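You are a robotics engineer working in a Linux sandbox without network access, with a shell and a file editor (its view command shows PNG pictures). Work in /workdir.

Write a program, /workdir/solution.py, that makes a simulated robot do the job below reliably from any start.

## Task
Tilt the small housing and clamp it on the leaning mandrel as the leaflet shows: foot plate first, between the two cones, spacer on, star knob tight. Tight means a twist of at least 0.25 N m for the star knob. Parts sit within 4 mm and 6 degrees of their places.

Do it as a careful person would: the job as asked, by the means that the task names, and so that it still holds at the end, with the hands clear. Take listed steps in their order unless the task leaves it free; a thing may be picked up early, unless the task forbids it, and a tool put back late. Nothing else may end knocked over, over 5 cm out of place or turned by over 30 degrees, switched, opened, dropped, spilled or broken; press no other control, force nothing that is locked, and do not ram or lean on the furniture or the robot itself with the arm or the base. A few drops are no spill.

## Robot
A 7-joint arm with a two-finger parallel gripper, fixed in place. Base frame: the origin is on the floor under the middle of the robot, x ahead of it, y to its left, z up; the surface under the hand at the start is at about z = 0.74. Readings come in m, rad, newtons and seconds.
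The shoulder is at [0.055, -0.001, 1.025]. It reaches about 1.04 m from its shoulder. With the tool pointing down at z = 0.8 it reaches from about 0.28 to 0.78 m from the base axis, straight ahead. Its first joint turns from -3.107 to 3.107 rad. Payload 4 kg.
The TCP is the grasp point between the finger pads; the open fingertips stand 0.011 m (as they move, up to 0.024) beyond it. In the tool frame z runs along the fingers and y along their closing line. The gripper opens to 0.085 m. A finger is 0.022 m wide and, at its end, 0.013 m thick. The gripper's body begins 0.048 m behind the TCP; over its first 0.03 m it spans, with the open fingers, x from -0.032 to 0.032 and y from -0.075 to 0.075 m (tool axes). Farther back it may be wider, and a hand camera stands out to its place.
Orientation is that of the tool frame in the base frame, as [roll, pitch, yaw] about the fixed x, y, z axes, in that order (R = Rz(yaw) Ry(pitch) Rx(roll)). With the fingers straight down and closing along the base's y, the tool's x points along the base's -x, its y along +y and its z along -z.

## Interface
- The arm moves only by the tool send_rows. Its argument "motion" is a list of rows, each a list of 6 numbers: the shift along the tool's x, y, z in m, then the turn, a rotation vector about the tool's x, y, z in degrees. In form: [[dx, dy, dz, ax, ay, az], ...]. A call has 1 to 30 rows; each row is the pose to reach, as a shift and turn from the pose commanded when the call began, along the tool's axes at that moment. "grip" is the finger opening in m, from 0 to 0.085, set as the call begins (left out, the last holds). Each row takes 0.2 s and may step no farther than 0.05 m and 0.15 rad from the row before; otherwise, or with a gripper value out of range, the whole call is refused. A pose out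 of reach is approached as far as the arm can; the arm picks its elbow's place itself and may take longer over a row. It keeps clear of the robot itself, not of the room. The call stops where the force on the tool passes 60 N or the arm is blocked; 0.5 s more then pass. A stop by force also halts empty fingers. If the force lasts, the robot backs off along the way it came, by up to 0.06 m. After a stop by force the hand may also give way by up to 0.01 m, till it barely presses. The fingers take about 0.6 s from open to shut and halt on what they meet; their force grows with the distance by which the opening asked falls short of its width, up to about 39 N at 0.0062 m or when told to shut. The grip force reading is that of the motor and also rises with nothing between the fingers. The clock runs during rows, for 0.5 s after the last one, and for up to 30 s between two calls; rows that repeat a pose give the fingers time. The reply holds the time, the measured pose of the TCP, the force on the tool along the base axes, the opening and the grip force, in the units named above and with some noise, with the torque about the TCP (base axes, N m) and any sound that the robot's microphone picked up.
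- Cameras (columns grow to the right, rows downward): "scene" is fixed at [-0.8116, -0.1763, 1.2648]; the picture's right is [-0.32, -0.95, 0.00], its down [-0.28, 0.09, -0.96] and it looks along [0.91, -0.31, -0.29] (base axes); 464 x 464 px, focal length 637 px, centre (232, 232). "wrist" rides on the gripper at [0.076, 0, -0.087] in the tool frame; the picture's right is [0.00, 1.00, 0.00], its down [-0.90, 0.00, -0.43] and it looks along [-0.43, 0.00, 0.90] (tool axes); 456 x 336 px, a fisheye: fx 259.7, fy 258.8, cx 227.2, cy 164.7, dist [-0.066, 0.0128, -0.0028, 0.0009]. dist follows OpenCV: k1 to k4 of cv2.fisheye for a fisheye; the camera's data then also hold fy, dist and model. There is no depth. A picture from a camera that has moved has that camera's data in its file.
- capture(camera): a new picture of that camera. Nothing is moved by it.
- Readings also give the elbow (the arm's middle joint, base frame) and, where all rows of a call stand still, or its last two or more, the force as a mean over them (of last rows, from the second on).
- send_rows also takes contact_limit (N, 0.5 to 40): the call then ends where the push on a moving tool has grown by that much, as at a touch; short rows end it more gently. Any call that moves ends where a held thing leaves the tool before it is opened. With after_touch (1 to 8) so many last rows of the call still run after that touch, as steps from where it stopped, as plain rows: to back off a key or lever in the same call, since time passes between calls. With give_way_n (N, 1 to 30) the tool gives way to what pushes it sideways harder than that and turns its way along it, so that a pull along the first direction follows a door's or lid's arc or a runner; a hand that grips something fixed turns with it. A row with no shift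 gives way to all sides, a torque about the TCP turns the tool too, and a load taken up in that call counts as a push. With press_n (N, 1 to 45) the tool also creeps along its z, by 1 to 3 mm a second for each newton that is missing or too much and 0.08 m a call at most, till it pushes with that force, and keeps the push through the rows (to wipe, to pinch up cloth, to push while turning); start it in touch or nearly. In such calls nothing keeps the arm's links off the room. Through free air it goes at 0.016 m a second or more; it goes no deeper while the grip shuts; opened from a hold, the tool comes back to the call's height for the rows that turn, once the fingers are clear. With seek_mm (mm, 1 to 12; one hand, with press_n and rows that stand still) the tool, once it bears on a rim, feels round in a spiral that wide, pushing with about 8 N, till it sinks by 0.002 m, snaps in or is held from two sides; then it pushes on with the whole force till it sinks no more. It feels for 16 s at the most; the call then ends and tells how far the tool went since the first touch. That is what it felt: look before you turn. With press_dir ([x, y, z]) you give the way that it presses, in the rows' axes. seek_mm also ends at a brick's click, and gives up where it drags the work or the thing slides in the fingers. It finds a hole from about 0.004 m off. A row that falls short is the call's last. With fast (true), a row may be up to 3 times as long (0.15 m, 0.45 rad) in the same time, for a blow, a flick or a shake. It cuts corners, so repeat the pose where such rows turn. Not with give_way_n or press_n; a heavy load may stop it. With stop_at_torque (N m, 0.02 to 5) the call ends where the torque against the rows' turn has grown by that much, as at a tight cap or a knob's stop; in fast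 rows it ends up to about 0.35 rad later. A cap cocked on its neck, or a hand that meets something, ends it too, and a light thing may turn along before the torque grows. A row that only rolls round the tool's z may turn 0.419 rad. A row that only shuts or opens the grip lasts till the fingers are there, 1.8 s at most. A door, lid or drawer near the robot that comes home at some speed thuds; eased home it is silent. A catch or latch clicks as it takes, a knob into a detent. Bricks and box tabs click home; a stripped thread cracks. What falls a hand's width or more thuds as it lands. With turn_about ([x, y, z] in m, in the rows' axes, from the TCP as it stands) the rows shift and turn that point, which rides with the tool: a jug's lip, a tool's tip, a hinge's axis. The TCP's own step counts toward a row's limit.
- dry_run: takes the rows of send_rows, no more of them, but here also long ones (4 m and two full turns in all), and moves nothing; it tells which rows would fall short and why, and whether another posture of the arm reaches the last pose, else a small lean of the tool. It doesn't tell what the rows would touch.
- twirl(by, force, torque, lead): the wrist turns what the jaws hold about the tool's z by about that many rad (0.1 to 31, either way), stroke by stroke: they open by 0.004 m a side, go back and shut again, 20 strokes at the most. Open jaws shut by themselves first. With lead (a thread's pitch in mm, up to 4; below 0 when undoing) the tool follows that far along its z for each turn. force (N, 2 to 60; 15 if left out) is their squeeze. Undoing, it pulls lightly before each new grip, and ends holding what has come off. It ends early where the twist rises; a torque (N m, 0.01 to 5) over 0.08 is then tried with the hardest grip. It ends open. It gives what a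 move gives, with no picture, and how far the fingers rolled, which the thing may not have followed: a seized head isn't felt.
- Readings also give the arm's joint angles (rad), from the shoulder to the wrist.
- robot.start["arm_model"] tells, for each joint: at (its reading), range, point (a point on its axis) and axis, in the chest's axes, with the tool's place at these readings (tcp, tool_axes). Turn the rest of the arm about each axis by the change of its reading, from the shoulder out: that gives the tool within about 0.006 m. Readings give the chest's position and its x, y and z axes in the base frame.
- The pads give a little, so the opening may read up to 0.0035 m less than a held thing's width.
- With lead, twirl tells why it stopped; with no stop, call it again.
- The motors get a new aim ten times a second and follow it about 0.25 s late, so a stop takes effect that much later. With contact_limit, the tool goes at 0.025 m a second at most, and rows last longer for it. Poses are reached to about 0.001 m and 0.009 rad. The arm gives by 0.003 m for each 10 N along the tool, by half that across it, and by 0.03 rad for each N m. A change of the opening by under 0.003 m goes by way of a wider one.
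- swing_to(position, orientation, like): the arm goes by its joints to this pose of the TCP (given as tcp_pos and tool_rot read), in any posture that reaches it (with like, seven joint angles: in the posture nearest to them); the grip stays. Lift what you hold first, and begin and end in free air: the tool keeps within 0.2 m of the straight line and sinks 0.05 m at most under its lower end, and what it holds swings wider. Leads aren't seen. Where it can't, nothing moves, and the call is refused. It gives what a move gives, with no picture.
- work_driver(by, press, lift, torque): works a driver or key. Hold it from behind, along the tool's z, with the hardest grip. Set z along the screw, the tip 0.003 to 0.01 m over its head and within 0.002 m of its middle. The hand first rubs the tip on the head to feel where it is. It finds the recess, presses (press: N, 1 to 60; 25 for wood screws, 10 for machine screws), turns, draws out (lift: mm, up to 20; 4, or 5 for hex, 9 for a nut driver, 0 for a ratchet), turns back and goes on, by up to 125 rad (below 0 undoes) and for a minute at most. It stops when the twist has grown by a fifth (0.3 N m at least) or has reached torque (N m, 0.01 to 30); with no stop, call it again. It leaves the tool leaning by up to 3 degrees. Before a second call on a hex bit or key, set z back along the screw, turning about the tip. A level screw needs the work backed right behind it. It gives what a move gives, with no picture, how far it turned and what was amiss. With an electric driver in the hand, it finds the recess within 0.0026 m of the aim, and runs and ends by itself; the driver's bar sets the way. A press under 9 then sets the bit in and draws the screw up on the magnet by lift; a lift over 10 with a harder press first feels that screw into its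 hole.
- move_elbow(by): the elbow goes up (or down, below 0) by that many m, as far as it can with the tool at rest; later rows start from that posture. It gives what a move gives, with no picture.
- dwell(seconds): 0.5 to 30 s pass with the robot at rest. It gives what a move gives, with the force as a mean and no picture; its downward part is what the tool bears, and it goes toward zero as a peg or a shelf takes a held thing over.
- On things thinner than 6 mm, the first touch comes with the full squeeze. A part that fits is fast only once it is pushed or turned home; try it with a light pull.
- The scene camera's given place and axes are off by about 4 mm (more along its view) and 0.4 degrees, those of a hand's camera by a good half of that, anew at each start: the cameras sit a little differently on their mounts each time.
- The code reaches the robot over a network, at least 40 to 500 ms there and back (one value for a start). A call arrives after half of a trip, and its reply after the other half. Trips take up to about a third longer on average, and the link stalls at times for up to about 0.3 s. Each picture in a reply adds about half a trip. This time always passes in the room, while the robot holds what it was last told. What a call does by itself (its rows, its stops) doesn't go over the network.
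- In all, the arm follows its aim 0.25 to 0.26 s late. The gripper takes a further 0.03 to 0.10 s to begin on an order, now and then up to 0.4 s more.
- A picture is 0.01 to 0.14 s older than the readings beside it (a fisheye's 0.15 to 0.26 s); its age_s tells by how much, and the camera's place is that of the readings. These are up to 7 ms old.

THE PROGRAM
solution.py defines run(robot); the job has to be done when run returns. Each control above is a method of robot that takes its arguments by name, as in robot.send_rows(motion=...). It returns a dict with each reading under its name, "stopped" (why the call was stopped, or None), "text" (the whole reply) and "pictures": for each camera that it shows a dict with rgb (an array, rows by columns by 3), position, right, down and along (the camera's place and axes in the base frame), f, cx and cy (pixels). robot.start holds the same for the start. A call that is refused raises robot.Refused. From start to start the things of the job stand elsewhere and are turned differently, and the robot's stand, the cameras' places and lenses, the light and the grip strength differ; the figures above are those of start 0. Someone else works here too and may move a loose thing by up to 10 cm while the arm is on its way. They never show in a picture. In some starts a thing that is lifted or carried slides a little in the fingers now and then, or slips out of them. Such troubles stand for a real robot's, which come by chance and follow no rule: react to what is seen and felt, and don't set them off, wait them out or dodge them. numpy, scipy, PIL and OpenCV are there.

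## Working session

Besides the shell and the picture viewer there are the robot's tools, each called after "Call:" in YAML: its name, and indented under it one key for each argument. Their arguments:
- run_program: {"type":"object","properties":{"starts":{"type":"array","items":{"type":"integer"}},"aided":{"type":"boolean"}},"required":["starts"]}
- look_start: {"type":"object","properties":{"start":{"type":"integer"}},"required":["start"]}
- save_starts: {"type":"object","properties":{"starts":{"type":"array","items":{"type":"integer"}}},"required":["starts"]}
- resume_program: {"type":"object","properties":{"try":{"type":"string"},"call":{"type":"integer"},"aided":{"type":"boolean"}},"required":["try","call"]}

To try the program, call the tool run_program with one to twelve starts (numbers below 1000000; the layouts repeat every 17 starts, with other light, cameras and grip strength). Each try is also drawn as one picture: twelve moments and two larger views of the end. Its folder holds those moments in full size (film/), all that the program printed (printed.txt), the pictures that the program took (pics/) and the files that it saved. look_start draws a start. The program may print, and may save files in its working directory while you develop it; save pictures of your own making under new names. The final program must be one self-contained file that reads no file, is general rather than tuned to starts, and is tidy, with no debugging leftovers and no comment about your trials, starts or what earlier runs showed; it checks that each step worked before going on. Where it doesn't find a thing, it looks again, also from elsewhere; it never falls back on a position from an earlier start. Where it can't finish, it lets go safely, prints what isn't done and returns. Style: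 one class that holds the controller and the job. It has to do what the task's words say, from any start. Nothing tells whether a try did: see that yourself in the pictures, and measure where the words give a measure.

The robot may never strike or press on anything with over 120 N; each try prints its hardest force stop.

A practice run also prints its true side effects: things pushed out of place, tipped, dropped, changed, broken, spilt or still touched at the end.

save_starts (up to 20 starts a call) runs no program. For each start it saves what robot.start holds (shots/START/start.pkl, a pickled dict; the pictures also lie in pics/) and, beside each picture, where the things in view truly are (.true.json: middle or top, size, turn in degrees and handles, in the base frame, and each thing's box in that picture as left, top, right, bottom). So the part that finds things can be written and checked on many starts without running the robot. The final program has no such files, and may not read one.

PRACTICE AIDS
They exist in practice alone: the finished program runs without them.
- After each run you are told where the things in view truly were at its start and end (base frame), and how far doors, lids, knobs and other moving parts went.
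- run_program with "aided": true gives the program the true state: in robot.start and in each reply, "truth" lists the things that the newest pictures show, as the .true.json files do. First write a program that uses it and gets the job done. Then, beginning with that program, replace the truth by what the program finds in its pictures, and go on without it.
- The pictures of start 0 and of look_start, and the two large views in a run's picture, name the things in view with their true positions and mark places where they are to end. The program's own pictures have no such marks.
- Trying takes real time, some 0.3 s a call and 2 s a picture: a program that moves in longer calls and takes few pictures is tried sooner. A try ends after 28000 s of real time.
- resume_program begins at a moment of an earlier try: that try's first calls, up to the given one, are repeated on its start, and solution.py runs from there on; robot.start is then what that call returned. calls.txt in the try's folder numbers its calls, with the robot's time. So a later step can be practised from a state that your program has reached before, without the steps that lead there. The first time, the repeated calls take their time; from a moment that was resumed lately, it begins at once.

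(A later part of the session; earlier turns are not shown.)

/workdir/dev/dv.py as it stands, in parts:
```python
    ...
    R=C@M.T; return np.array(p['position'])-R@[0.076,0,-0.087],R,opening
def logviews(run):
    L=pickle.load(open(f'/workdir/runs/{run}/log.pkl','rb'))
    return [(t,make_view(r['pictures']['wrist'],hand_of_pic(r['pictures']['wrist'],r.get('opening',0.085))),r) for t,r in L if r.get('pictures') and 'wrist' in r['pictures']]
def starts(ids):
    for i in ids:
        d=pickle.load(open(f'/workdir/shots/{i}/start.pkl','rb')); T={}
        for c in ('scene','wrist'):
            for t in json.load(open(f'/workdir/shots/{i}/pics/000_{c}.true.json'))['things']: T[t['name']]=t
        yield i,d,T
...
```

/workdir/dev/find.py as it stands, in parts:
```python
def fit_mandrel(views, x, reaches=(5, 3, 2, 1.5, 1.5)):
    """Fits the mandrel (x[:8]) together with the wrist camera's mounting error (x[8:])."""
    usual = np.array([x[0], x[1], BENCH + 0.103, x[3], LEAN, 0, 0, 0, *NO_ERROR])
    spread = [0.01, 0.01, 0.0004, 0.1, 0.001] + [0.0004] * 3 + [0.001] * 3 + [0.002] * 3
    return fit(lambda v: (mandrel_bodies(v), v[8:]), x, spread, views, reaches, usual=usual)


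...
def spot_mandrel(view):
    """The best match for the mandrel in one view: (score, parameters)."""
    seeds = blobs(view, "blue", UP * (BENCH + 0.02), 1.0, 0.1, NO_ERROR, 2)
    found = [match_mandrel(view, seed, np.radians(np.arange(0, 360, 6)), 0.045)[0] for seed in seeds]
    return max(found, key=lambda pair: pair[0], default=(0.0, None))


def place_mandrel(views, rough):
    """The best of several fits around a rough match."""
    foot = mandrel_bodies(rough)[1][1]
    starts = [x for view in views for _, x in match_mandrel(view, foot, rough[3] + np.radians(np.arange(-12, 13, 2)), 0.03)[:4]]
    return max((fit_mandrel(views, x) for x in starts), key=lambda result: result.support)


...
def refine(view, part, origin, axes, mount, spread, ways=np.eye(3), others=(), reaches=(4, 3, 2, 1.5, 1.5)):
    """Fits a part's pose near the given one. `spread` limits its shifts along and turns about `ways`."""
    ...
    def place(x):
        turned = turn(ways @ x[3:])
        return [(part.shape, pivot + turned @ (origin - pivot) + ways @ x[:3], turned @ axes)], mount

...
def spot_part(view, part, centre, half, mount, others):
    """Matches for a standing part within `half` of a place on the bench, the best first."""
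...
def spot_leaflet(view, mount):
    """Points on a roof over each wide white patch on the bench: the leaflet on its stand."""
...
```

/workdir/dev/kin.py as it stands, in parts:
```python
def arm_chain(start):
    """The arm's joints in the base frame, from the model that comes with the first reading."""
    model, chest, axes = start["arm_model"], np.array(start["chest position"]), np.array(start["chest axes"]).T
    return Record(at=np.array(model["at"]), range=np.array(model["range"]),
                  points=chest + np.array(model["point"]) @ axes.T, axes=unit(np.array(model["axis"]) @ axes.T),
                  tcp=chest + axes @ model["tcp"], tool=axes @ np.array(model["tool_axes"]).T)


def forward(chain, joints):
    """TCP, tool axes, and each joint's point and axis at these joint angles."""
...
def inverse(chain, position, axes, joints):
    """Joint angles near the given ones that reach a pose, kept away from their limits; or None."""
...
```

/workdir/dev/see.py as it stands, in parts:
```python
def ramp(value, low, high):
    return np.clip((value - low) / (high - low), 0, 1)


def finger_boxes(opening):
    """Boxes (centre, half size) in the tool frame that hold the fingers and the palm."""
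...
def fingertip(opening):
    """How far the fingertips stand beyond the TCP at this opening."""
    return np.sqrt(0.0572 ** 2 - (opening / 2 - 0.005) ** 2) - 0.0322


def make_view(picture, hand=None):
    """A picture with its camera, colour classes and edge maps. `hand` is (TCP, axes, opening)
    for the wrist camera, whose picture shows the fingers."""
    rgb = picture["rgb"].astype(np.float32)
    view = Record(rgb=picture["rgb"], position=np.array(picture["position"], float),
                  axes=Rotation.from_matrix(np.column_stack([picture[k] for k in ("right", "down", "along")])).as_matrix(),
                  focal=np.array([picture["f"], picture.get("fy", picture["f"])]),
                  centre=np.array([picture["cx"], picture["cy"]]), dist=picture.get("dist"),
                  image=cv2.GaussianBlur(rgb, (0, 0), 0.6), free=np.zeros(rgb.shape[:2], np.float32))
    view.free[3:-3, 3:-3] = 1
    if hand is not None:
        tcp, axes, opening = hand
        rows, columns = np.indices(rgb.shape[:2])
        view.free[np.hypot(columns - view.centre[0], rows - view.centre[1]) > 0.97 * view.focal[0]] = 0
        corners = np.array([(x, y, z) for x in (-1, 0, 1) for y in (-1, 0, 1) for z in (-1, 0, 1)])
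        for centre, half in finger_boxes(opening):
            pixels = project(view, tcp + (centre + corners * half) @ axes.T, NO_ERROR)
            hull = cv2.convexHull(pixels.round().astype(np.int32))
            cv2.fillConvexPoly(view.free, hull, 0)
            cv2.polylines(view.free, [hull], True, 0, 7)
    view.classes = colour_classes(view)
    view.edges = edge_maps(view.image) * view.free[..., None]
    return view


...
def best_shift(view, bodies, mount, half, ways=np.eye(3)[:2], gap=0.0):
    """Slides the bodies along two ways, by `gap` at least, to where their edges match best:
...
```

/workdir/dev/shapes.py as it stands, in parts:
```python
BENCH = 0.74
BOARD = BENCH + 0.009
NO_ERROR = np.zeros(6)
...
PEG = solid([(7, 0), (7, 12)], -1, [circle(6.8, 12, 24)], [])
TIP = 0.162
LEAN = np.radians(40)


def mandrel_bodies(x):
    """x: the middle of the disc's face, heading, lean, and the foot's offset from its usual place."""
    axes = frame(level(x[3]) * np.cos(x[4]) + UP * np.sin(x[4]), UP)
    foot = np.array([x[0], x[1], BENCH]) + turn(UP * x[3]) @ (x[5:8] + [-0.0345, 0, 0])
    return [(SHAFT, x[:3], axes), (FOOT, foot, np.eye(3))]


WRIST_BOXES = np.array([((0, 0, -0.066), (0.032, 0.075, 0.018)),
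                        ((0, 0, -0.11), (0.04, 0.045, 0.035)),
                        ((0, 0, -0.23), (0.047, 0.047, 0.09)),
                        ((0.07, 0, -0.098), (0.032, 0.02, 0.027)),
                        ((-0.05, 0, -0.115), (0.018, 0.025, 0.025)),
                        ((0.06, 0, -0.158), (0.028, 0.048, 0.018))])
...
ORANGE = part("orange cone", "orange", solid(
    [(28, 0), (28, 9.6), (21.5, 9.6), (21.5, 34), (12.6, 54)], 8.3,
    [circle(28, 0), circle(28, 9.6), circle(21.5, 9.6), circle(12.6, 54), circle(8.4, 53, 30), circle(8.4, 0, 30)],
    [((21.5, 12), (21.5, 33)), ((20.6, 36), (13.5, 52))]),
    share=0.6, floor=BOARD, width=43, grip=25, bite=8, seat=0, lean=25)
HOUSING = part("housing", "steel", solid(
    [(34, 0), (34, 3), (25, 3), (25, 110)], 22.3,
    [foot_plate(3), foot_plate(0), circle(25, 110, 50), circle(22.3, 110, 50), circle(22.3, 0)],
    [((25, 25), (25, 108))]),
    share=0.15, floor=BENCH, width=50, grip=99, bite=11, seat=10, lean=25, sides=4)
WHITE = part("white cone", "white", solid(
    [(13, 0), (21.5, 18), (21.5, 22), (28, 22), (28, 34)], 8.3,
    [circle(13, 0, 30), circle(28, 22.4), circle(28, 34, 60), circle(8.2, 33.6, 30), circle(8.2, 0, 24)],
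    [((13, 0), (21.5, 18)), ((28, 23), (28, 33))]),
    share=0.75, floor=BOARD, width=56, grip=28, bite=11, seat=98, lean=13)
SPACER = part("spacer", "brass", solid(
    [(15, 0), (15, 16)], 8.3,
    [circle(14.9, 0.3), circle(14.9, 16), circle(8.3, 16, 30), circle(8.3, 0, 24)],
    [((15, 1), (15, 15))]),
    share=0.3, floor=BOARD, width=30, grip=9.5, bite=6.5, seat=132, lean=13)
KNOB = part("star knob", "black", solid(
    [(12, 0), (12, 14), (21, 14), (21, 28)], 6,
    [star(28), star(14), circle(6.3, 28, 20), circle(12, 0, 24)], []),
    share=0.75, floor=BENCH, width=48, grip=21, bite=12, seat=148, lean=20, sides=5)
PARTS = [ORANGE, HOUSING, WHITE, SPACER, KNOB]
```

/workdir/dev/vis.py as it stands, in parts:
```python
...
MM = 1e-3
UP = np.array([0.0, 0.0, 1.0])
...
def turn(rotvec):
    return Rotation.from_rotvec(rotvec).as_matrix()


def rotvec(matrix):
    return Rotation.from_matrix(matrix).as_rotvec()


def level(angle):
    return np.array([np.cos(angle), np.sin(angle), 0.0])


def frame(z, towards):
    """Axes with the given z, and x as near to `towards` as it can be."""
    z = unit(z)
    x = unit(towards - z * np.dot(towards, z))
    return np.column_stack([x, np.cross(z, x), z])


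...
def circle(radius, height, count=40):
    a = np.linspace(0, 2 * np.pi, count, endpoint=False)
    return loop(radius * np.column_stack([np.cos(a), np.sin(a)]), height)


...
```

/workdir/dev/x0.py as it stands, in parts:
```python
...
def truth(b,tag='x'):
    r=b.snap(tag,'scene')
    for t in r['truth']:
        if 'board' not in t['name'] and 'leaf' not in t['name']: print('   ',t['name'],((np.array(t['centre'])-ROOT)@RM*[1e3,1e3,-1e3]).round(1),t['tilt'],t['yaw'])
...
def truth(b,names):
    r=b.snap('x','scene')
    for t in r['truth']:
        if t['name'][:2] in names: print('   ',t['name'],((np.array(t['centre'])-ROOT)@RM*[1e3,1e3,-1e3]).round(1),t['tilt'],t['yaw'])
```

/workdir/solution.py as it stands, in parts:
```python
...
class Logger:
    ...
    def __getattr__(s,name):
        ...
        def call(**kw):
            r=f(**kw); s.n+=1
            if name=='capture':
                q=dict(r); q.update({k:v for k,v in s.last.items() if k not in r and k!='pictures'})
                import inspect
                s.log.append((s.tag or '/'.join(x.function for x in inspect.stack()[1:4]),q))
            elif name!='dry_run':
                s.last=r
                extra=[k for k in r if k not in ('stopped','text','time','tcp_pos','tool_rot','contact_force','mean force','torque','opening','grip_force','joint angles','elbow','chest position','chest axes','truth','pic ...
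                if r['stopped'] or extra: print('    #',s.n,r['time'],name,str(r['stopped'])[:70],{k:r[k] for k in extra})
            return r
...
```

```bash
cd /workdir/dev
python3 - <<'E'
s=open('see.py').read()
a=s.index('def make_view'); b=s.index('    view.free[3:-3')
s=s[:a]+'''def picture_pose(picture):
    axes = np.column_stack([picture[k] for k in ("right", "down", "along")])
    return np.array(picture["position"], float), Rotation.from_matrix(axes).as_matrix()


def make_view(picture, pose, hand=None):
    """A picture with its camera, colour classes and edge maps. `hand` is (TCP, axes, opening)
    for the wrist camera, whose picture shows the fingers."""
    rgb = picture["rgb"].astype(np.float32)
    view = Record(rgb=picture["rgb"], position=pose[0], axes=pose[1], dist=picture.get("dist"),
                  focal=np.array([picture["f"], picture.get("fy", picture["f"])]),
                  centre=np.array([picture["cx"], picture["cy"]]),
                  image=cv2.GaussianBlur(rgb, (0, 0), 0.6), free=np.zeros(rgb.shape[:2], np.float32))
'''+s[b:]
open('see.py','w').write(s)
s=open('dv.py').read()
a=s.index('def logviews'); b=s.index('def starts')
s=s[:a]+'''exec(open('/workdir/dev/kin.py').read())
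def logviews(run,only=None):
    L=pickle.load(open(f'/workdir/runs/{run}/log.pkl','rb')); ch=arm_chain(L[0][1]); out=[]
    p,R=forward(ch,np.array(L[0][1]['joint angles']))[:2]; c,C=picture_pose(L[0][1]['pictures']['wrist']); cam=(c-p)@R,R.T@C
    for k,(t,r) in enumerate(L):
        if r.get('pictures') and 'wrist' in r['pictures']:
            p,R=forward(ch,np.array(r['joint angles']))[:2]
            out.append((t,make_view(r['pictures']['wrist'],(p+R@cam[0],R@cam[1]),(p,R,r['opening'])) if only is None or k in only else None,r))
    return out
'''+s[b:]
open('dv.py','w').write(s)
s=open('find.py').read()
s=s.replace("BENCH + 0.103","BENCH + ROOT_HEIGHT").replace("spread = [0.01, 0.01, 0.0004, 0.1, 0.001] + [0.0004] * 3 + [0.001] * 3 + [0.002] * 3","spread = [0.01, 0.01, 0.0006, 0.1, 0.001] + [0.0005] * 3 + [0.0012] * 3 + [0.0025] * 3")
open('find.py','w').write(s)
s=open('shapes.py').read().replace("LEAN = np.radians(40)\n","LEAN = np.radians(40)\nROOT_HEIGHT = 0.1035\n"); open('shapes.py','w').write(s)
E
cat > ctl.py <<'E'


def wrap(angle, period=2 * np.pi):
    return (angle + period / 2) % period - period / 2


def bearing(v):
    return np.arctan2(v[1], v[0])


def swivel(start, end):
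    """The shortest turn, as a rotation vector, that takes one direction into another."""
    axis = np.cross(start, end)
    return axis / max(np.linalg.norm(axis), 1e-9) * np.arctan2(np.linalg.norm(axis), np.dot(start, end))


def pointing_down(yaw, lean=0.0):
    """Tool axes with x along `yaw` and the fingers leaning that way by `lean`."""
    return frame(-UP, level(yaw)) @ turn([0, lean, 0])


def surface(shape, origin, axes):
    """Points all over a body, for measuring clearance."""
    heights = np.union1d(shape.heights, np.arange(shape.heights[0], shape.heights[-1], 0.008))
    radii = np.interp(heights, shape.heights, shape.radii)
    rings = [circle(r / MM, h / MM, 8 + int(600 * r))[0] for r, h in zip(radii, heights)]
    return origin + np.vstack([shape.points[::2], *rings]) @ axes.T


def clearance(points, boxes, corners, axes):
    """The least distance between the points and the hand's boxes along a path of straight legs."""
    least = 0.1
    for start, end in zip(corners, corners[1:]):
        for position in np.linspace(start, end, 2 + int(np.linalg.norm(end - start) / 0.02)):
            local = (points - position) @ axes
            local = local[np.hypot(local[:, 0], local[:, 1]) < 0.13]
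            gaps = np.maximum(np.abs(local[:, None] - boxes[:, 0]) - boxes[:, 1], 0)
            least = np.linalg.norm(gaps, axis=2).min(initial=least)
    return least


OPEN = 0.085
CLEAR = BENCH + 0.26
HOVER = BENCH + 0.15


class MandrelJob:
    """The controller and the job. RuntimeError: it can't go on; InterruptedError: a held part is lost."""

    def __init__(self, robot):
        self.robot = robot
        self.chain = arm_chain(robot.start)
        self.held = None
        self.hold = None
        self.read(robot.start)
        position, axes = picture_pose(robot.start["pictures"]["wrist"])
        self.camera = (position - self.position) @ self.axes, self.axes.T @ axes
        self.mount = NO_ERROR
        self.mandrel = None
        self.root = None
        self.shaft = None
        self.mounted = []
        self.loose = {}
        self.misread = []
        self.clutter = np.zeros((0, 3))

    # ------------------------------------------------------------------ controller

    def read(self, reply):
        """Takes in a reply; True unless the call was stopped. The joint angles give a steadier
        pose than the pose reading does."""
        self.state = reply
        self.joints = np.array(reply["joint angles"])
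        self.position, self.axes = forward(self.chain, self.joints)[:2]
        self.force = np.array(reply.get("mean force", reply["contact_force"]))
        if self.held is not None and reply["opening"] < 0.5 * self.held.width:
            name, self.held = self.held.name, None
            raise InterruptedError(f"the {name} slipped out of the fingers")
        return not reply["stopped"]

    def send(self, rows, **options):
        done = self.read(self.robot.send_rows(motion=np.asarray(rows, float).tolist(), **options))
        if not done and self.held is not None:
            self.pause()
        return done

    def pause(self):
        self.read(self.robot.send_rows(motion=[[0.0] * 6] * 3))

    def follow(self, poses, step=0.04, **options):
        """Goes through the poses in straight lines; True unless it was stopped."""
        path = [(self.position, self.axes)]
        for position, axes in poses:
            origin, turned = path[-1]
            twist = rotvec(axes @ turned.T)
            count = int(max(np.linalg.norm(position - origin) / step, np.linalg.norm(twist) / 0.12)) + 1
            path += [(origin + (position - origin) * t, turn(twist * t) @ turned) for t in np.arange(1, count + 1) / count]
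        for first in range(0, len(path) - 1, 30):
            origin, turned = path[first]
            rows = [[*(p - origin) @ turned, *np.degrees(rotvec(turned.T @ a))] for p, a in path[first + 1:first + 31]]
            if not self.send(rows, **options):
                return False
        return True

    def move(self, position, axes, **options):
        return self.follow([(position, axes)], **options)

    def settle(self, position, axes, within=0.7 * MM):
        """Works off what is left of the arm's error across the tool."""
        for _ in range(5):
            error = (position - self.position) @ self.axes * [1, 1, 0.4]
            if np.linalg.norm(error) < within and np.linalg.norm(rotvec(axes @ self.axes.T)) < 0.01:
                break
            self.follow([(position, axes)] * 2, step=0.01)

    def grip(self, opening):
        self.send([[0] * 6], grip=float(np.clip(opening, 0, OPEN)))

    def let_go(self, gap=0.016):
        self.held = None
        self.grip(self.state["opening"] + gap)

    def posture(self, position, axes):
        """Joint angles for a pose with the elbow up and room to spare at every limit, or None."""
        upright = turn(swivel(axes[:, 2], -UP)) @ axes
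        seed = np.array([bearing(position), 0.5, 0, 1.6, 0, 1.0, wrap(bearing(upright[:, 0]) - bearing(position))])
        joints = inverse(self.chain, position, axes, seed)
        if joints is None or np.abs(joints[:, None] - self.chain.range).min() < 0.15 or joints[3] < 0.4:
            return None
        return joints

    def gate(self, position, axes, hang):
        """The point over everything on the bench from which a pose is approached, back along
        the tool and within easy reach. `hang` is how far hand or load reach below the TCP."""
        point = position + axes[:, 2] * max(0.0, CLEAR + hang - position[2]) / min(axes[2, 2], -0.5)
        point[2] = max(point[2], CLEAR + hang)
        shoulder = self.chain.points[1]
        while max(np.linalg.norm(point + 0.31 * back - shoulder) for back in (UP, -axes[:, 2])) > 0.71 \
                and np.hypot(point[0], point[1]) > 0.4:
            point = point - 0.005 * level(bearing(point - shoulder))
        return point

    def travel(self, position, axes):
        """Goes to a pose over everything on the bench: up, round the base with any load hanging
        straight, and down."""
        plumb = UP if self.held is None else -self.hold[1][:, 2]
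        hang = 0.03 if self.held is None else max(0.03, self.hold[0] @ plumb + 0.01)
        step = 0.04 if self.held is None else 0.025
        gates = [self.gate(self.position, self.axes, hang), self.gate(position, axes, hang)]
        poses = [(gates[0], self.axes)]
        if self.held is None and abs(self.joints[2]) > 0.8 and self.follow(poses) and self.swing(gates[1], axes):
            poses = []
        else:
            upright = [turn(swivel(a @ plumb, -UP)) @ a for a in (self.axes, axes)]
            ends = np.array([[bearing(p), np.hypot(p[0], p[1]), p[2], wrap(bearing(a[:, 0]) - bearing(p))]
                             for p, a in zip(gates, upright)])
            ends[0, 3] = self.joints[6] + wrap(ends[0, 3] - self.joints[6])
            count = 2 + int(np.abs(ends[1] - ends[0]) @ [4, 0, 0, 1])
            for azimuth, radius, height, roll in np.linspace(*ends, count):
                poses.append((level(azimuth) * radius + UP * height,
                              turn(UP * (azimuth + roll - bearing(upright[1][:, 0]))) @ upright[1]))
            if self.held is None:
                poses.append((gates[1], axes))
        if not self.follow([*poses, (position, axes)], step=step):
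            raise RuntimeError(f"the arm was stopped on its way ({self.state['stopped']})")

    def swing(self, position, axes):
        """Goes to a pose in free air by the joints, so that the elbow ends up."""
        joints = self.posture(position, axes)
        try:
            return joints is not None and self.read(self.robot.swing_to(
                position=position.tolist(), like=joints.tolist(),
                orientation=Rotation.from_matrix(axes).as_euler("xyz").tolist()))
        except self.robot.Refused:
            return False

    def look(self):
        """A wrist picture, taken with the arm at rest."""
        self.pause()
        picture = self.robot.capture(camera="wrist")["pictures"]["wrist"]
        pose = self.position + self.axes @ self.camera[0], self.axes @ self.camera[1]
        return make_view(picture, pose, (self.position, self.axes, self.state["opening"]))

    def look_around(self, azimuth, radius=0.56):
        """A wide view of the bench in one direction from the robot."""
        self.travel(level(azimuth) * radius + UP * (BENCH + 0.37), pointing_down(azimuth, 0.3))
        return self.look()
E
cat > job.py <<'E'

    # ------------------------------------------------------------------ finding things

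    def on_shaft(self, depth):
        """Pose of a part whose lower face is this far from the mandrel's disc."""
        return self.root + self.shaft[:, 2] * depth, self.shaft

    def facing(self, roll=0.0):
        """Tool axes that point down the mandrel; without roll the camera is on top."""
        return frame(-self.shaft[:, 2], UP) @ turn(UP * roll)

    def fixture(self):
        return mandrel_bodies(self.mandrel) + [(part.shape, *self.on_shaft(part.seat)) for part in self.mounted]

    def bodies(self, but):
        """Everything known to be on the bench but one part."""
        return self.fixture() + [(part.shape, *self.loose[part.name]) for part in PARTS
                                 if part is not but and part.name in self.loose]

    def accept_mandrel(self, result):
        self.mandrel, self.mount = result.x, result.x[8:]
        _, self.root, self.shaft = mandrel_bodies(result.x)[0]

    def find_mandrel(self):
        """Finds the mandrel from afar, then measures it and the wrist camera's mounting close up."""
        picture = self.robot.start["pictures"]["scene"]
        score, rough = spot_mandrel(make_view(picture, picture_pose(picture)))
        first = bearing(rough if score > 0.45 else self.position)
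        for offset in (0.0, -0.6, 0.6, -1.2, 1.2, -1.8, 1.8):
            wide = [self.look_around(np.clip(first + offset, -2.6, 2.6))]
            score, rough = spot_mandrel(wide[0])
            if score < 0.3:
                continue
            wide.append(self.look_around(bearing(rough[:3] + 0.3 * level(rough[3]))))
            result = place_mandrel(wide, rough)
            if result.support < 0.42:
                continue
            self.accept_mandrel(result)
            views = list(wide)
            for depth, roll in ((0.27, np.pi / 2), (0.21, np.pi / 2), (0.21, 0.0)):
                (self.travel if depth > 0.25 else self.move)(self.on_shaft(depth)[0], self.facing(roll))
                views.append(self.look())
                self.accept_mandrel(result := fit_mandrel(views, self.mandrel, (7, 5, 3, 2, 2, 1.5, 1.5)))
                if result.support < 0.42:
                    break
            else:
                for view in wide:
                    self.take_stock(view)
                return
        raise RuntimeError("the mandrel was not found")

    def sight(self, view, part, centre, half):
        """Looks for a loose part in a view and notes where it is; True if it was seen."""
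        others = self.bodies(part)
        for match in spot_part(view, part, centre, half, self.mount, others):
            taken = [(origin, shape.radii.max()) for shape, origin, _ in others if origin[2] < BENCH + 0.03]
            taken += [(origin, 0.02) for name, origin in self.misread if name == part.name]
            if match.merit > 0.55 and all(np.linalg.norm((match.origin - o)[:2]) > r for o, r in taken):
                self.loose[part.name] = match.origin, match.axes
                return True
        return False

    def take_stock(self, view):
        """Notes the leaflet and all loose parts that a wide view shows."""
        self.clutter = np.vstack([self.clutter, spot_leaflet(view, self.mount)])
        for part in (ORANGE, WHITE, SPACER, KNOB, HOUSING):
            if part not in self.mounted and part.name not in self.loose:
                self.sight(view, part, np.zeros(3), 0.95)

    def search(self, part):
        """Looks over the bench from more and more places until the part is seen."""
        middle = bearing(self.root + 0.15 * self.shaft[:, 2])
        for radius in (0.56, 0.44):
            for offset in (-0.35, 0.35, -0.8, 0.8, 0.0):
                if part.name in self.loose:
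                    return
                self.take_stock(self.look_around(middle + offset, radius))
        if part.name not in self.loose:
            raise RuntimeError(f"the {part.name} was not found")

    # ------------------------------------------------------------------ picking up

    def plan_grasp(self, part, obstacles):
        """The grasp that best keeps hand and load clear of everything, with its hovering point."""
        origin, axes = self.loose[part.name]
        spot = origin + axes[:, 2] * part.grip
        points = np.vstack([obstacles, *(surface(*body) for body in self.bodies(part))])
        points, clutter = (p[np.linalg.norm((p - spot)[:, :2], axis=1) < 0.25] for p in (points, self.clutter))
        hand = np.vstack([finger_boxes(min(OPEN, part.width + 0.016)), WRIST_BOXES])
        load = np.array([(UP * part.height / 2, (part.radius, part.radius, part.height / 2))])
        options = []
        for yaw in bearing(axes[:, 0]) + np.arange(0, 2 * np.pi, np.pi / (5 if part is KNOB else 12)):
            for lean in np.linspace(-part.lean, part.lean, 7):
                cost = 1.5 * abs(lean) + 0.1 * wrap(yaw - bearing(spot)) ** 2
                if part is HOUSING:
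                    cost += abs(wrap(yaw - bearing(axes[:, 0]), np.pi / 2))
                if np.linalg.norm(rotvec(pointing_down(yaw, lean) @ self.axes.T)) < 0.14:
                    cost -= 0.15
                options.append((cost, yaw, lean))
        best = Record(cost=np.inf)
        for cost, yaw, lean in sorted(options):
            if cost >= best.cost:
                break
            tool = pointing_down(yaw, lean)
            position = spot - tool[:, 2] * (fingertip(part.width) - part.bite - 0.011 * abs(np.sin(lean)))
            hover = position - tool[:, 2] * max(0.07, HOVER - position[2]) / np.cos(lean)
            path = np.array([position, hover, self.gate(hover, tool, part.grip + 0.02)])
            room = min(clearance(points, hand, path, tool), clearance(points, load, path[1:] + origin - position, axes))
            cost += 2 * ramp(room, 0.02, 0.004) ** 2
            if room > 0.004 and cost < best.cost:
                cost += ramp(clearance(clutter, hand, path, tool), 0.03, 0.0)
                if cost < best.cost and all(self.posture(p, tool) is not None for p in path[:2]):
                    best = Record(cost=cost, position=position, axes=tool, hover=hover, origin=origin, room=room, lean=lean)
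        if best.cost == np.inf:
            raise RuntimeError(f"the {part.name} is out of the hand's reach")
        return best

    def fetch(self, part):
        """Finds a loose part, checks on it from close above, takes it and lifts it clear."""
        obstacles = np.zeros((0, 3))
        for _ in range(10):
            self.search(part)
            grasp = self.plan_grasp(part, obstacles)
            self.travel(grasp.hover, grasp.axes)
            self.grip(part.width + 0.016)
            view = self.look()
            if not self.sight(view, part, grasp.origin, 0.15):
                self.misread.append((part.name, self.loose.pop(part.name)[0]))
                continue
            for other in PARTS:
                if other is not part and other.name in self.loose:
                    self.sight(view, other, self.loose[other.name][0], 0.12)
            origin, axes = self.loose[part.name]
            if part is SPACER:
                score, shift = best_shift(view, [(PEG, origin, axes)], self.mount, 0.045, gap=0.02)
                if score > 0.5:
                    obstacles = np.vstack([obstacles, surface(PEG, origin + shift, axes)])
            grasp = self.plan_grasp(part, obstacles)
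            if np.linalg.norm(grasp.hover - self.position) > 0.015 or np.linalg.norm(rotvec(grasp.axes @ self.axes.T)) > 0.15:
                continue
            self.follow([(grasp.hover, grasp.axes), (grasp.position - 0.045 * grasp.axes[:, 2], grasp.axes)], step=0.02)
            if not self.move(grasp.position, grasp.axes, step=0.005, contact_limit=5):
                tips = [(0, side * (self.state["opening"] / 2 + 0.006), 0.022) for side in (-1, 1)]
                obstacles = np.vstack([obstacles, self.position + tips @ self.axes.T])
            elif self.take(part, grasp):
                return
            self.move(grasp.hover, grasp.axes, step=0.02)
        raise RuntimeError(f"the {part.name} could not be picked up")

    def take(self, part, grasp):
        """Centres the open fingers on the part, shuts them and lifts; False if it isn't in them."""
        seen = refine(self.look(), part, *self.loose[part.name], self.mount, [0.003, 0.003, 0.0005, 0, 0, 0.05],
                      others=self.bodies(part), reaches=(8, 5, 3, 2, 1.5))
        shift = (seen.origin - grasp.origin) * [1, 1, 0]
        if seen.support < 0.35 or np.linalg.norm(shift) > 0.006:
            return False
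        self.settle(grasp.position + shift, grasp.axes)
        self.grip(0)
        if abs(self.state["opening"] - part.width) > 0.005:
            self.grip(part.width + 0.016)
            return False
        self.held = part
        self.hold = (seen.origin - self.position) @ self.axes, self.axes.T @ seen.axes
        del self.loose[part.name]
        rise = UP * (0.03 if part.floor == BOARD else 0.005)
        self.follow([(self.position + rise, self.axes)], step=0.008)
        self.move(grasp.hover + shift, grasp.axes, step=0.015)
        return True

    # ------------------------------------------------------------------ at the mandrel

    def held_pose(self):
        return self.position + self.axes @ self.hold[0], self.axes @ self.hold[1]

    def depth(self):
        """How far the held part's lower face is from the mandrel's disc."""
        return (self.held_pose()[0] - self.root) @ self.shaft[:, 2]

    def carrying(self, depth, axes=None):
        """The tool's pose that has the held part on the mandrel's axis. The housing would droop
        between level jaws, so for it they stand one over the other."""
        if axes is None:
            axes = self.facing(np.pi / 2 if self.held is HOUSING else 0.0) @ turn(swivel(self.hold[1][:, 2], -UP))
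        return self.on_shaft(depth)[0] - axes @ self.hold[0], axes

    def measure_hold(self):
        """Sees how the part now sits in the fingers."""
        view, part = self.look(), self.held
        origin, axes = self.held_pose()
        pivot = origin + axes[:, 2] * part.grip
        starts = []
        for tilt in np.arange(-0.5, 0.51, 0.1):
            turned = turn(self.axes[:, 1] * tilt)
            pose = pivot + turned @ (origin - pivot), turned @ axes
            score, shift = best_shift(view, [(part.shape, *pose)], self.mount, 0.012, self.axes.T[::2])
            starts.append((score, pose[0] + shift, pose[1]))
        starts = [(0.0, origin, axes), *sorted(starts, key=lambda start: -start[0])[:3]]
        matches = [refine(view, part, o, a, self.mount, [0.003, 0.001, 0.003, 0.01, 0.05, 0.03], self.axes,
                          reaches=(5, 3, 2, 1.5, 1.5)) for _, o, a in starts]
        matches[0].support += 0.03
        best = max(matches, key=lambda match: match.support)
        if best.support > 0.3:
            self.hold = (best.origin - self.position) @ self.axes, self.axes.T @ best.axes

    def push(self, depth, axes=None, limit=10, step=0.005):
        """Slides the held part along the mandrel, easing side loads where it binds; True once it is there."""
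        aside = np.zeros(3)
        for _ in range(3):
            position, axes = self.carrying(depth, axes)
            self.move(position + aside, axes, step=step, contact_limit=limit)
            if self.depth() < depth + 0.004:
                return True
            if self.depth() > TIP - 0.004:
                break
            position = self.carrying(self.depth() + 0.004, axes)[0]
            aside = self.position - position + 0.15 * MM * self.force
            aside -= self.shaft[:, 2] * (aside @ self.shaft[:, 2])
            self.move(position + aside, axes, step=step)
        return False

    def line_up(self):
        """Brings the held part to just before the mandrel's tip."""
        self.measure_hold()
        self.move(*self.carrying(TIP + 0.006), step=0.008)
        self.settle(*self.carrying(TIP + 0.006), within=0.5 * MM)

    def seek(self):
        self.send([[0] * 6] * 3, press_n=8, seek_mm=4, press_dir=(-self.hold[1][:, 2]).tolist())

    def slide_on(self, part):
        """Puts the held part over the tip, takes it down to its seat and lets go."""
        self.travel(*self.carrying(TIP + 0.035))
        for attempt in range(4):
            self.line_up()
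            entered = self.push(TIP - 0.025 if part is not SPACER else TIP - 0.02, limit=6, step=0.003)
            if not entered and attempt and self.depth() > TIP - 0.004:
                self.seek()
                self.hold = (self.on_shaft(self.depth())[0] - self.position) @ self.axes, self.hold[1]
                entered = self.depth() < TIP - 0.002
            if entered or self.depth() < TIP - 0.008:
                break
            self.move(*self.carrying(TIP + 0.02), step=0.008)
        else:
            raise RuntimeError(f"the {part.name} does not go over the mandrel's tip")
        if part is ORANGE:
            self.push(0.092)
            self.swivel_up()
        self.push(part.seat - 0.001, self.axes)
        if part is HOUSING:
            skew = wrap(bearing(self.shaft.T @ self.held_pose()[1][:, 0]), np.pi / 2)
            self.orbit(self.root, -skew * self.shaft[:, 2])
        self.let_go()

    def orbit(self, pivot, twist, **options):
        """Turns the hand about a point."""
        turns = turn(np.outer(np.linspace(0, 1, 2 + int(np.linalg.norm(twist) / 0.1))[1:], twist))
        return self.follow([(pivot + t @ (self.position - pivot), t @ self.axes) for t in turns], **options)

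    def swivel_up(self):
        """Lets the part on the shaft turn between the pads until the hand is upright, so that the
        palm passes over the shaft's tip."""
        origin, axes = self.held_pose()
        self.orbit(origin + axes[:, 2] * (self.held.grip - 0.001), swivel(self.axes[:, 2], -UP))
        self.hold = (origin - self.position) @ self.axes, self.axes.T @ axes

    def inspect(self, part):
        """Backs off and sees how far from the disc the part sits; None if it isn't on the mandrel."""
        if part is ORANGE:
            self.travel(self.root + 0.1 * self.shaft[:, 2] + 0.09 * UP, frame(-UP, -self.shaft[:, 2]))
        else:
            self.move(self.position + self.shaft[:, 2] * (0.235 - (self.position - self.root) @ self.shaft[:, 2]), self.axes, step=0.015)
        view, matches = self.look(), []
        for depth in np.arange(part.seat, TIP, 0.008):
            for roll in np.arange(4 if part is KNOB else 1) * np.pi / 10:
                origin, axes = self.on_shaft(depth)
                matches.append(refine(view, part, origin, axes @ turn(UP * roll), self.mount,
                                      [0.001, 0.001, 0.005] + [0.03 if part is HOUSING else 0.003] * 2 + [0.1],
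                                      self.shaft, self.fixture()))
        best = max(matches, key=lambda match: match.support)
        return (best.origin - self.root) @ self.shaft[:, 2] if best.support > 0.4 else None

    def put_on(self, part):
        """Fetches a part and mounts it, until it is seen to sit in its place."""
        self.fetch(part)
        if part is KNOB:
            self.start_thread()
            self.tighten()
        else:
            self.slide_on(part)
        depth = self.inspect(part)
        if depth is None or abs(depth - part.seat) > 0.005:
            raise RuntimeError(f"the {part.name} does not sit in its place")
        self.mounted.append(part)

    def start_thread(self):
        """Sets the held knob on the thread and turns it on until a light pull shows that it holds."""
        axis = self.shaft[:, 2]
        self.travel(*self.carrying(TIP + 0.035))
        for attempt in range(4):
            self.line_up()
            self.move(*self.carrying(TIP - 0.008), step=0.002, contact_limit=3)
            if attempt or self.depth() > TIP - 0.0015:
                self.seek()
            angle = min(4.0, self.state["joints allow a turn about the tool's z of"][0] - 0.5)
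            rows = [[0, 0, 0, *np.degrees(-self.hold[1][:, 2] * a)] for a in np.linspace(0, angle, 31)[1:]]
            self.send(rows, turn_about=self.hold[0].tolist(), press_n=5, press_dir=(-self.hold[1][:, 2]).tolist(),
                      stop_at_torque=0.3)
            pressed = self.position, self.axes
            for _ in range(8):
                self.send([[*(0.001 * axis) @ self.axes, 0, 0, 0]] * 3)
                if self.force @ axis < -2.5:
                    self.let_go()
                    return
            self.move(pressed[0] + 0.03 * axis, pressed[1], step=0.008)
            self.orbit(self.root, angle * axis)
        raise RuntimeError("the star knob does not take the thread")

    def tighten(self):
        """Runs the knob down the thread until the twist has risen to TWIST."""
        axis = self.shaft[:, 2]
        reach = KNOB.grip + fingertip(KNOB.width) - KNOB.bite
        depth = TIP - 0.004
        for _ in range(6):
            pose = self.on_shaft(depth + reach)[0], turn(swivel(self.axes[:, 2], -axis)) @ self.axes
            self.move(*pose, step=0.004)
            self.settle(*pose)
            self.read(self.robot.twirl(by=15, force=20, torque=TWIST, lead=1.75))
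            if "torque asked" in (self.state["stopped"] or ""):
                return
            depth = max(KNOB.seat, depth - self.state["fingers rolled"] * 1.75 * MM / (2 * np.pi))
        raise RuntimeError("the star knob does not get tight")

    def run(self):
        try:
            self.find_mandrel()
            for part in PARTS:
                self.put_on(part)
            self.move(self.gate(self.position, self.axes, 0.06), self.axes)
            print("Done: the housing is clamped on the mandrel and the star knob is tight.")
        except (RuntimeError, InterruptedError) as trouble:
            print(f"Stopped: {trouble}. Not done:", ", ".join(p.name for p in PARTS if p not in self.mounted))
E
sed -i 's/^HOVER = BENCH + 0.15/HOVER = BENCH + 0.15\nTWIST = 0.5/' ctl.py
cat > harness.py <<'E'


import pickle as _pickle, time as _time, inspect as _inspect, traceback as _tb
_NAMES={'orange cone':'orange cone','housing':'small housing','white cone':'white cone','spacer':'brass spacer','star knob':'star knob'}
class Logger:
    """Development only: records pictures, truth and replies."""
    def __init__(s, robot):
        s._r=robot; s.start=robot.start; s.Refused=robot.Refused; s.last=robot.start; s.log=[('start',robot.start)]; s.n=0; s.truth={}; s.calls=[]; s.job=None
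    def __getattr__(s,name):
        f=getattr(s._r,name)
        def call(**kw):
            r=f(**kw); s.n+=1
            who='/'.join(x.function for x in _inspect.stack(0)[1:7] if x.function not in ('call','wrapped','send','follow','move','look','run','<module>'))[:50]
            if name=='capture':
                q=dict(r); q.update({k:v for k,v in s.last.items() if k not in r and k!='pictures'})
                j=s.job; q['job']=dict(mandrel=j.mandrel,hold=j.hold,held=j.held and j.held.name,loose=dict(j.loose),mounted=[p.name for p in j.mounted],n=s.n) if j else None
                s.log.append((who,q)); s.truth={t['name']:t for t in r.get('truth',[])}
            elif name!='dry_run':
                s.last=r; s.calls.append((s.n,who,name,{k:v for k,v in kw.items() if k!='motion'},{k:v for k,v in r.items() if k not in('pictures','text','truth')}))
                extra=[k for k in r if k not in ('stopped','text','time','tcp_pos','tool_rot','contact_force','mean force','torque','opening','grip_force','joint angles','elbow','chest position','chest axes','truth','pictures',"joints allow a turn about the tool's z of",'strokes')]
                if r['stopped'] or extra: print('    #',s.n,r['time'],who[:24],str(r['stopped'])[:60],'F%.0f'%np.linalg.norm(r['contact_force']),{k[:20]:r[k] for k in extra})
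            return r
        return call
    def save(s): _pickle.dump(s.log,open('log.pkl','wb')); _pickle.dump(s.calls,open('calls.pkl','wb'))

def _watch(j,log):
    def hook(name,after):
        f=getattr(j,name)
        def wrapped(*a,**k):
            before=dict(hold=j.hold); r=f(*a,**k); after(r,before,*a); return r
        setattr(j,name,wrapped)
    mm=lambda v:(np.asarray(v)*1e3).round(1)
    def true_err(part,origin,axes,F):
        t=log.truth.get(_NAMES[part.name])
        return '' if t is None else 'err %s'%mm((origin+axes[:,2]*part.height/2-t['centre'])@F)
    tag=lambda:'%d t%.0f'%(log.n,log.last['time'])
    hook('find_mandrel',lambda r,b:print(tag(),'mandrel',mm(j.root),np.degrees(j.mandrel[3:5]).round(2),'mount',mm(j.mount),list(j.loose)))
    hook('plan_grasp',lambda r,b,p,*a:print(tag(),' plan',p.name,mm(r.origin),'room %.0f lean %.0f cost %.2f'%(r.room*1e3,np.degrees(r.lean),r.cost)))
    hook('take',lambda r,b,p,g:print(tag(),' take',r,log.last['opening'],log.last['grip_force'],mm(j.hold[0]) if r else ''))
    hook('measure_hold',lambda r,b:print(tag(),' hold',mm(j.hold[0]),'moved',mm(j.hold[0]+j.hold[1][:,2]*j.held.grip-b['hold'][0]-b['hold'][1][:,2]*j.held.grip),np.degrees(rotvec(j.hold[1]@b['hold'][1].T)).round(1),true_err(j.held,*j.held_pose(),j.axes)))
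    hook('push',lambda r,b,d,*a:print(tag(),' push',mm(d),r,mm(j.depth()),'F',(j.force@j.shaft).round(1),'q',j.joints.round(1)[[2,4,6]]))
    hook('seek',lambda r,b:print(tag(),' seek',mm(j.depth())))
    def insp(r,b,p):
        t=log.truth.get(_NAMES[p.name]); print(tag(),'SEAT',p.name,None if r is None else mm(r),t and 'true %s tilt %s'%(mm((t['centre']-j.root)@j.shaft-UP*p.height/2),t['tilt']))
    hook('inspect',insp)

def run(robot):
    np.set_printoptions(suppress=True,linewidth=200,precision=3)
    log=Logger(robot); j=MandrelJob(log); log.job=j; _watch(j,log); t0=_time.process_time()
    try: j.run()
    finally: log.save(); print('cpu %.0f'%(_time.process_time()-t0))
E
cat > build.sh <<'E'
cd /workdir/dev
cat vis.py see.py shapes.py find.py kin.py ctl.py job.py ${1:-harness.py} > ../solution.py && python3 -m py_compile ../solution.py && wc -l ../solution.py
E
sh build.sh; python3 - <<'E'
import pickle
L=pickle.load(open('/workdir/runs/012_start2/log.pkl','rb'))
print([ (k,v) for k,v in L[1][1].items() if 'allow' in k])
E
```

```text
1091 ../solution.py
[("joints allow a turn about the tool's z of", [5.411, -0.698])]
```

Call:
run_program:
  starts: [2,12]
  aided: true

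```text
start 2: the program ran to its end; ended at 447 s after 173 calls; force stops 0; side effects: none; picture: runs/013_start2/film.png
truly, at the start (base frame, m): orange cone middle [0.301, 0.25, 0.776], turned -37.0 degrees; small housing middle [0.181, 0.615, 0.795], turned 125.0 degrees; white cone middle [0.367, 0.201, 0.766], turned -37.0 degrees; brass spacer middle [0.438, 0.149, 0.757], turned -37.0 degrees; star knob middle [0.551, 0.202, 0.754], turned -133.0 degrees; peg board middle [0.369, 0.199, 0.757], turned -37.0 degrees
truly, at the end (base frame, m): small housing middle [0.346, 0.425, 0.886], turned 100.0 degrees; white cone middle [0.355, 0.389, 0.918], turned 30.0 degrees; star knob middle [0.364, 0.354, 0.949], turned -114.0 degrees; peg board middle [0.369, 0.199, 0.757], turned -37.0 degrees
0.2 108.1]
66 t111  hold [  1.    0.3 107.4] moved [ 0.1  0.1 -0.7] [-0.  -0.3  0.3] err [-0.4 -0.1 -1.2]
70 t118  push 137.0 True 136.2 F [-1.4  0.8 -2. ] q [ 0.9 -1.2  0.9]
71 t123  push 9.0 True 12.5 F [-0.3  2.3  6.6] q [ 0.8 -1.4  0.9]
76 t129 SEAT housing 12.5 true [-1.  -0.7 11.6] tilt 50
76 t129  plan white cone [366.9 200.8 749.5] room 26 lean 0 cost 0.00
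82 t138  plan white cone [366.8 201.5 749.2] room 26 lean 0 cost -0.15
91 t150  take True 0.0556 22.5 [-0.5  0.  37.2]
94 t157  hold [-2.3  0.4 38.4] moved [-0.7  0.3  1.3] [-0.1 -2.2 -0.1] err [-0.5 -1.5  0.4]
96 t161  push 137.0 True 136.6 F [-1.9  1.4 -0.1] q [-0.4 -1.   2.3]
97 t164  push 97.0 True 99.0 F [-1.   4.6  5.3] q [-0.4 -1.1  2.3]
101 t168 SEAT white cone 100.1 true [ 0.5 -0.1 99.3] tilt 50
101 t168  plan spacer [437.7 148.9 748.7] room 79 lean 0 cost 0.00
105 t177  plan spacer [438.1 147.4 748.9] room 79 lean 0 cost -0.15
113 t188  take True 0.0294 23.0 [ 0.3  0.1 26.8]
116 t195  hold [-1.9  0.3 28.7] moved [-1.6  0.2  1.9] [ 0.  -3.4  0. ] err [-0.6 -0.3  1. ]
120 t201  push 142.0 True 143.2 F [-0.6 -0.4  0.6] q [-0.5 -1.   2.3]
121 t202  push 131.0 True 131.4 F [-1.3  2.   2.3] q [-0.5 -1.   2.3]
125 t206 SEAT spacer 132.7 true [  0.1   0.  133.6] tilt 50
125 t206  plan star knob [550.8 201.4 740. ] room 100 lean 0 cost 0.00
129 t215  plan star knob [550.5 201.3 739.9] room 100 lean 0 cost -0.15
137 t226  take True 0.048 22.7 [-0.2 -0.1 30.2]
140 t233  hold [ 0.1  0.3 30.3] moved [0.5 0.4 0. ] [-0.2 -0.7  0.3] err [ 0.7 -0.3  0.5]
    # 143 237.2 start_thread/put_on stopped in row 5: the force on the tool changed by as much a F3 {'stopped in row 5': "the force on the tool changed by as much as was asked; the commanded pose now lies on the row's line, as far along as the tool got"}
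    # 145 244.3 seek/start_thread/put_on stopped in row 3: it sank and bears again, or is held from t F1 {'the tool went since ': [-0.0011, -0.0003, 0.0005], 'stopped in row 3': 'it sank and bears again, or is held from two sides; the commanded pose is now the measured one'}
146 t245  seek 160.3
    # 159 323.8 tighten/put_on/_run_code None F1 {'fingers rolled': 13.614}
    # 166 388.7 tighten/put_on/_run_code None F1 {'fingers rolled': 12.566}
    # 169 442.7 tighten/put_on/_run_code the twist at the wrist rose to the torque asked for F1 {'fingers rolled': 7.854}
172 t445 SEAT star knob 149.1 true [  0.2   0.3 149.2] tilt 50
Done: the housing is clamped on the mandrel and the star knob is tight.
cpu 8

start 12: the program ran to its end; ended at 112 s after 59 calls; force stops 0; side effects: none; picture: runs/013_start12/film.png
truly, at the start (base frame, m): orange cone middle [0.37, 0.33, 0.776], turned -56.0 degrees; small housing middle [0.284, 0.397, 0.795], turned -42.0 degrees; white cone middle [0.417, 0.262, 0.766], turned -56.0 degrees; brass spacer middle [0.466, 0.19, 0.757], turned -56.0 degrees; star knob middle [0.555, 0.309, 0.754], turned -23.0 degrees; peg board middle [0.418, 0.26, 0.757], turned -56.0 degrees
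truly, at the end (base frame, m): orange cone middle [0.302, 0.489, 0.862], turned 59.0 degrees; small housing middle [0.194, 0.365, 0.795], turned -35.0 degrees; white cone middle [0.417, 0.262, 0.766], turned -56.0 degrees; brass spacer middle [0.466, 0.19, 0.757], turned -56.0 degrees; star knob middle [0.555, 0.309, 0.754], turned -23.0 degrees
15 t27 mandrel [297.4 509.8 843.8] [284.91  40.  ] mount [ 2.6  1.2  1.2 -3.3  3.7 -0.1] ['orange cone', 'spacer', 'star knob', 'housing', 'white cone']
15 t27  plan orange cone [371.  329.5 749. ] room 22 lean -8 cost 0.32
20 t39  plan orange cone [370.8 330.1 749.1] room 21 lean -8 cost 0.17
27 t51  take True 0.0428 44.7 [ 3.2  0.6 39.3]
31 t60  hold [ 4.2  0.2 39. ] moved [ 0.7 -0.4 -0.3] [-0.1  0.6  0.1] err [-1.7 -0.1  1. ]
35 t67  push 137.0 True 137.0 F [-1.2 -1.3  0.3] q [ 0.3 -1.1  2.1]
36 t69  push 92.0 True 92.9 F [-5.1  0.9  0.1] q [ 0.2 -1.2  2.1]
38 t76  push -1.0 True 2.5 F [2.1 2.8 6.6] q [ 0.5 -0.4  1. ]
42 t81 SEAT orange cone 1.4 true [0.3 0.9 1. ] tilt 50
42 t81  plan housing [284.6 395.6 740. ] room 15 lean -25 cost 1.98
46 t91  plan housing [285.5 397.2 739.7] room 14 lean -25 cost 1.96
58 t108  take True 0.0496 44.2 [41.3 -0.5 95.4]
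    # 59 111.5 travel/slide_on/put_on stopped in row 11: the held thing left the tool; the command F1 {'heard': 'thud', 'stopped in row 11': 'the held thing left the tool; the commanded pose is now the measured one'}
Stopped: the housing slipped out of the fingers. Not done: housing, white cone, spacer, star knob
cpu 8
```

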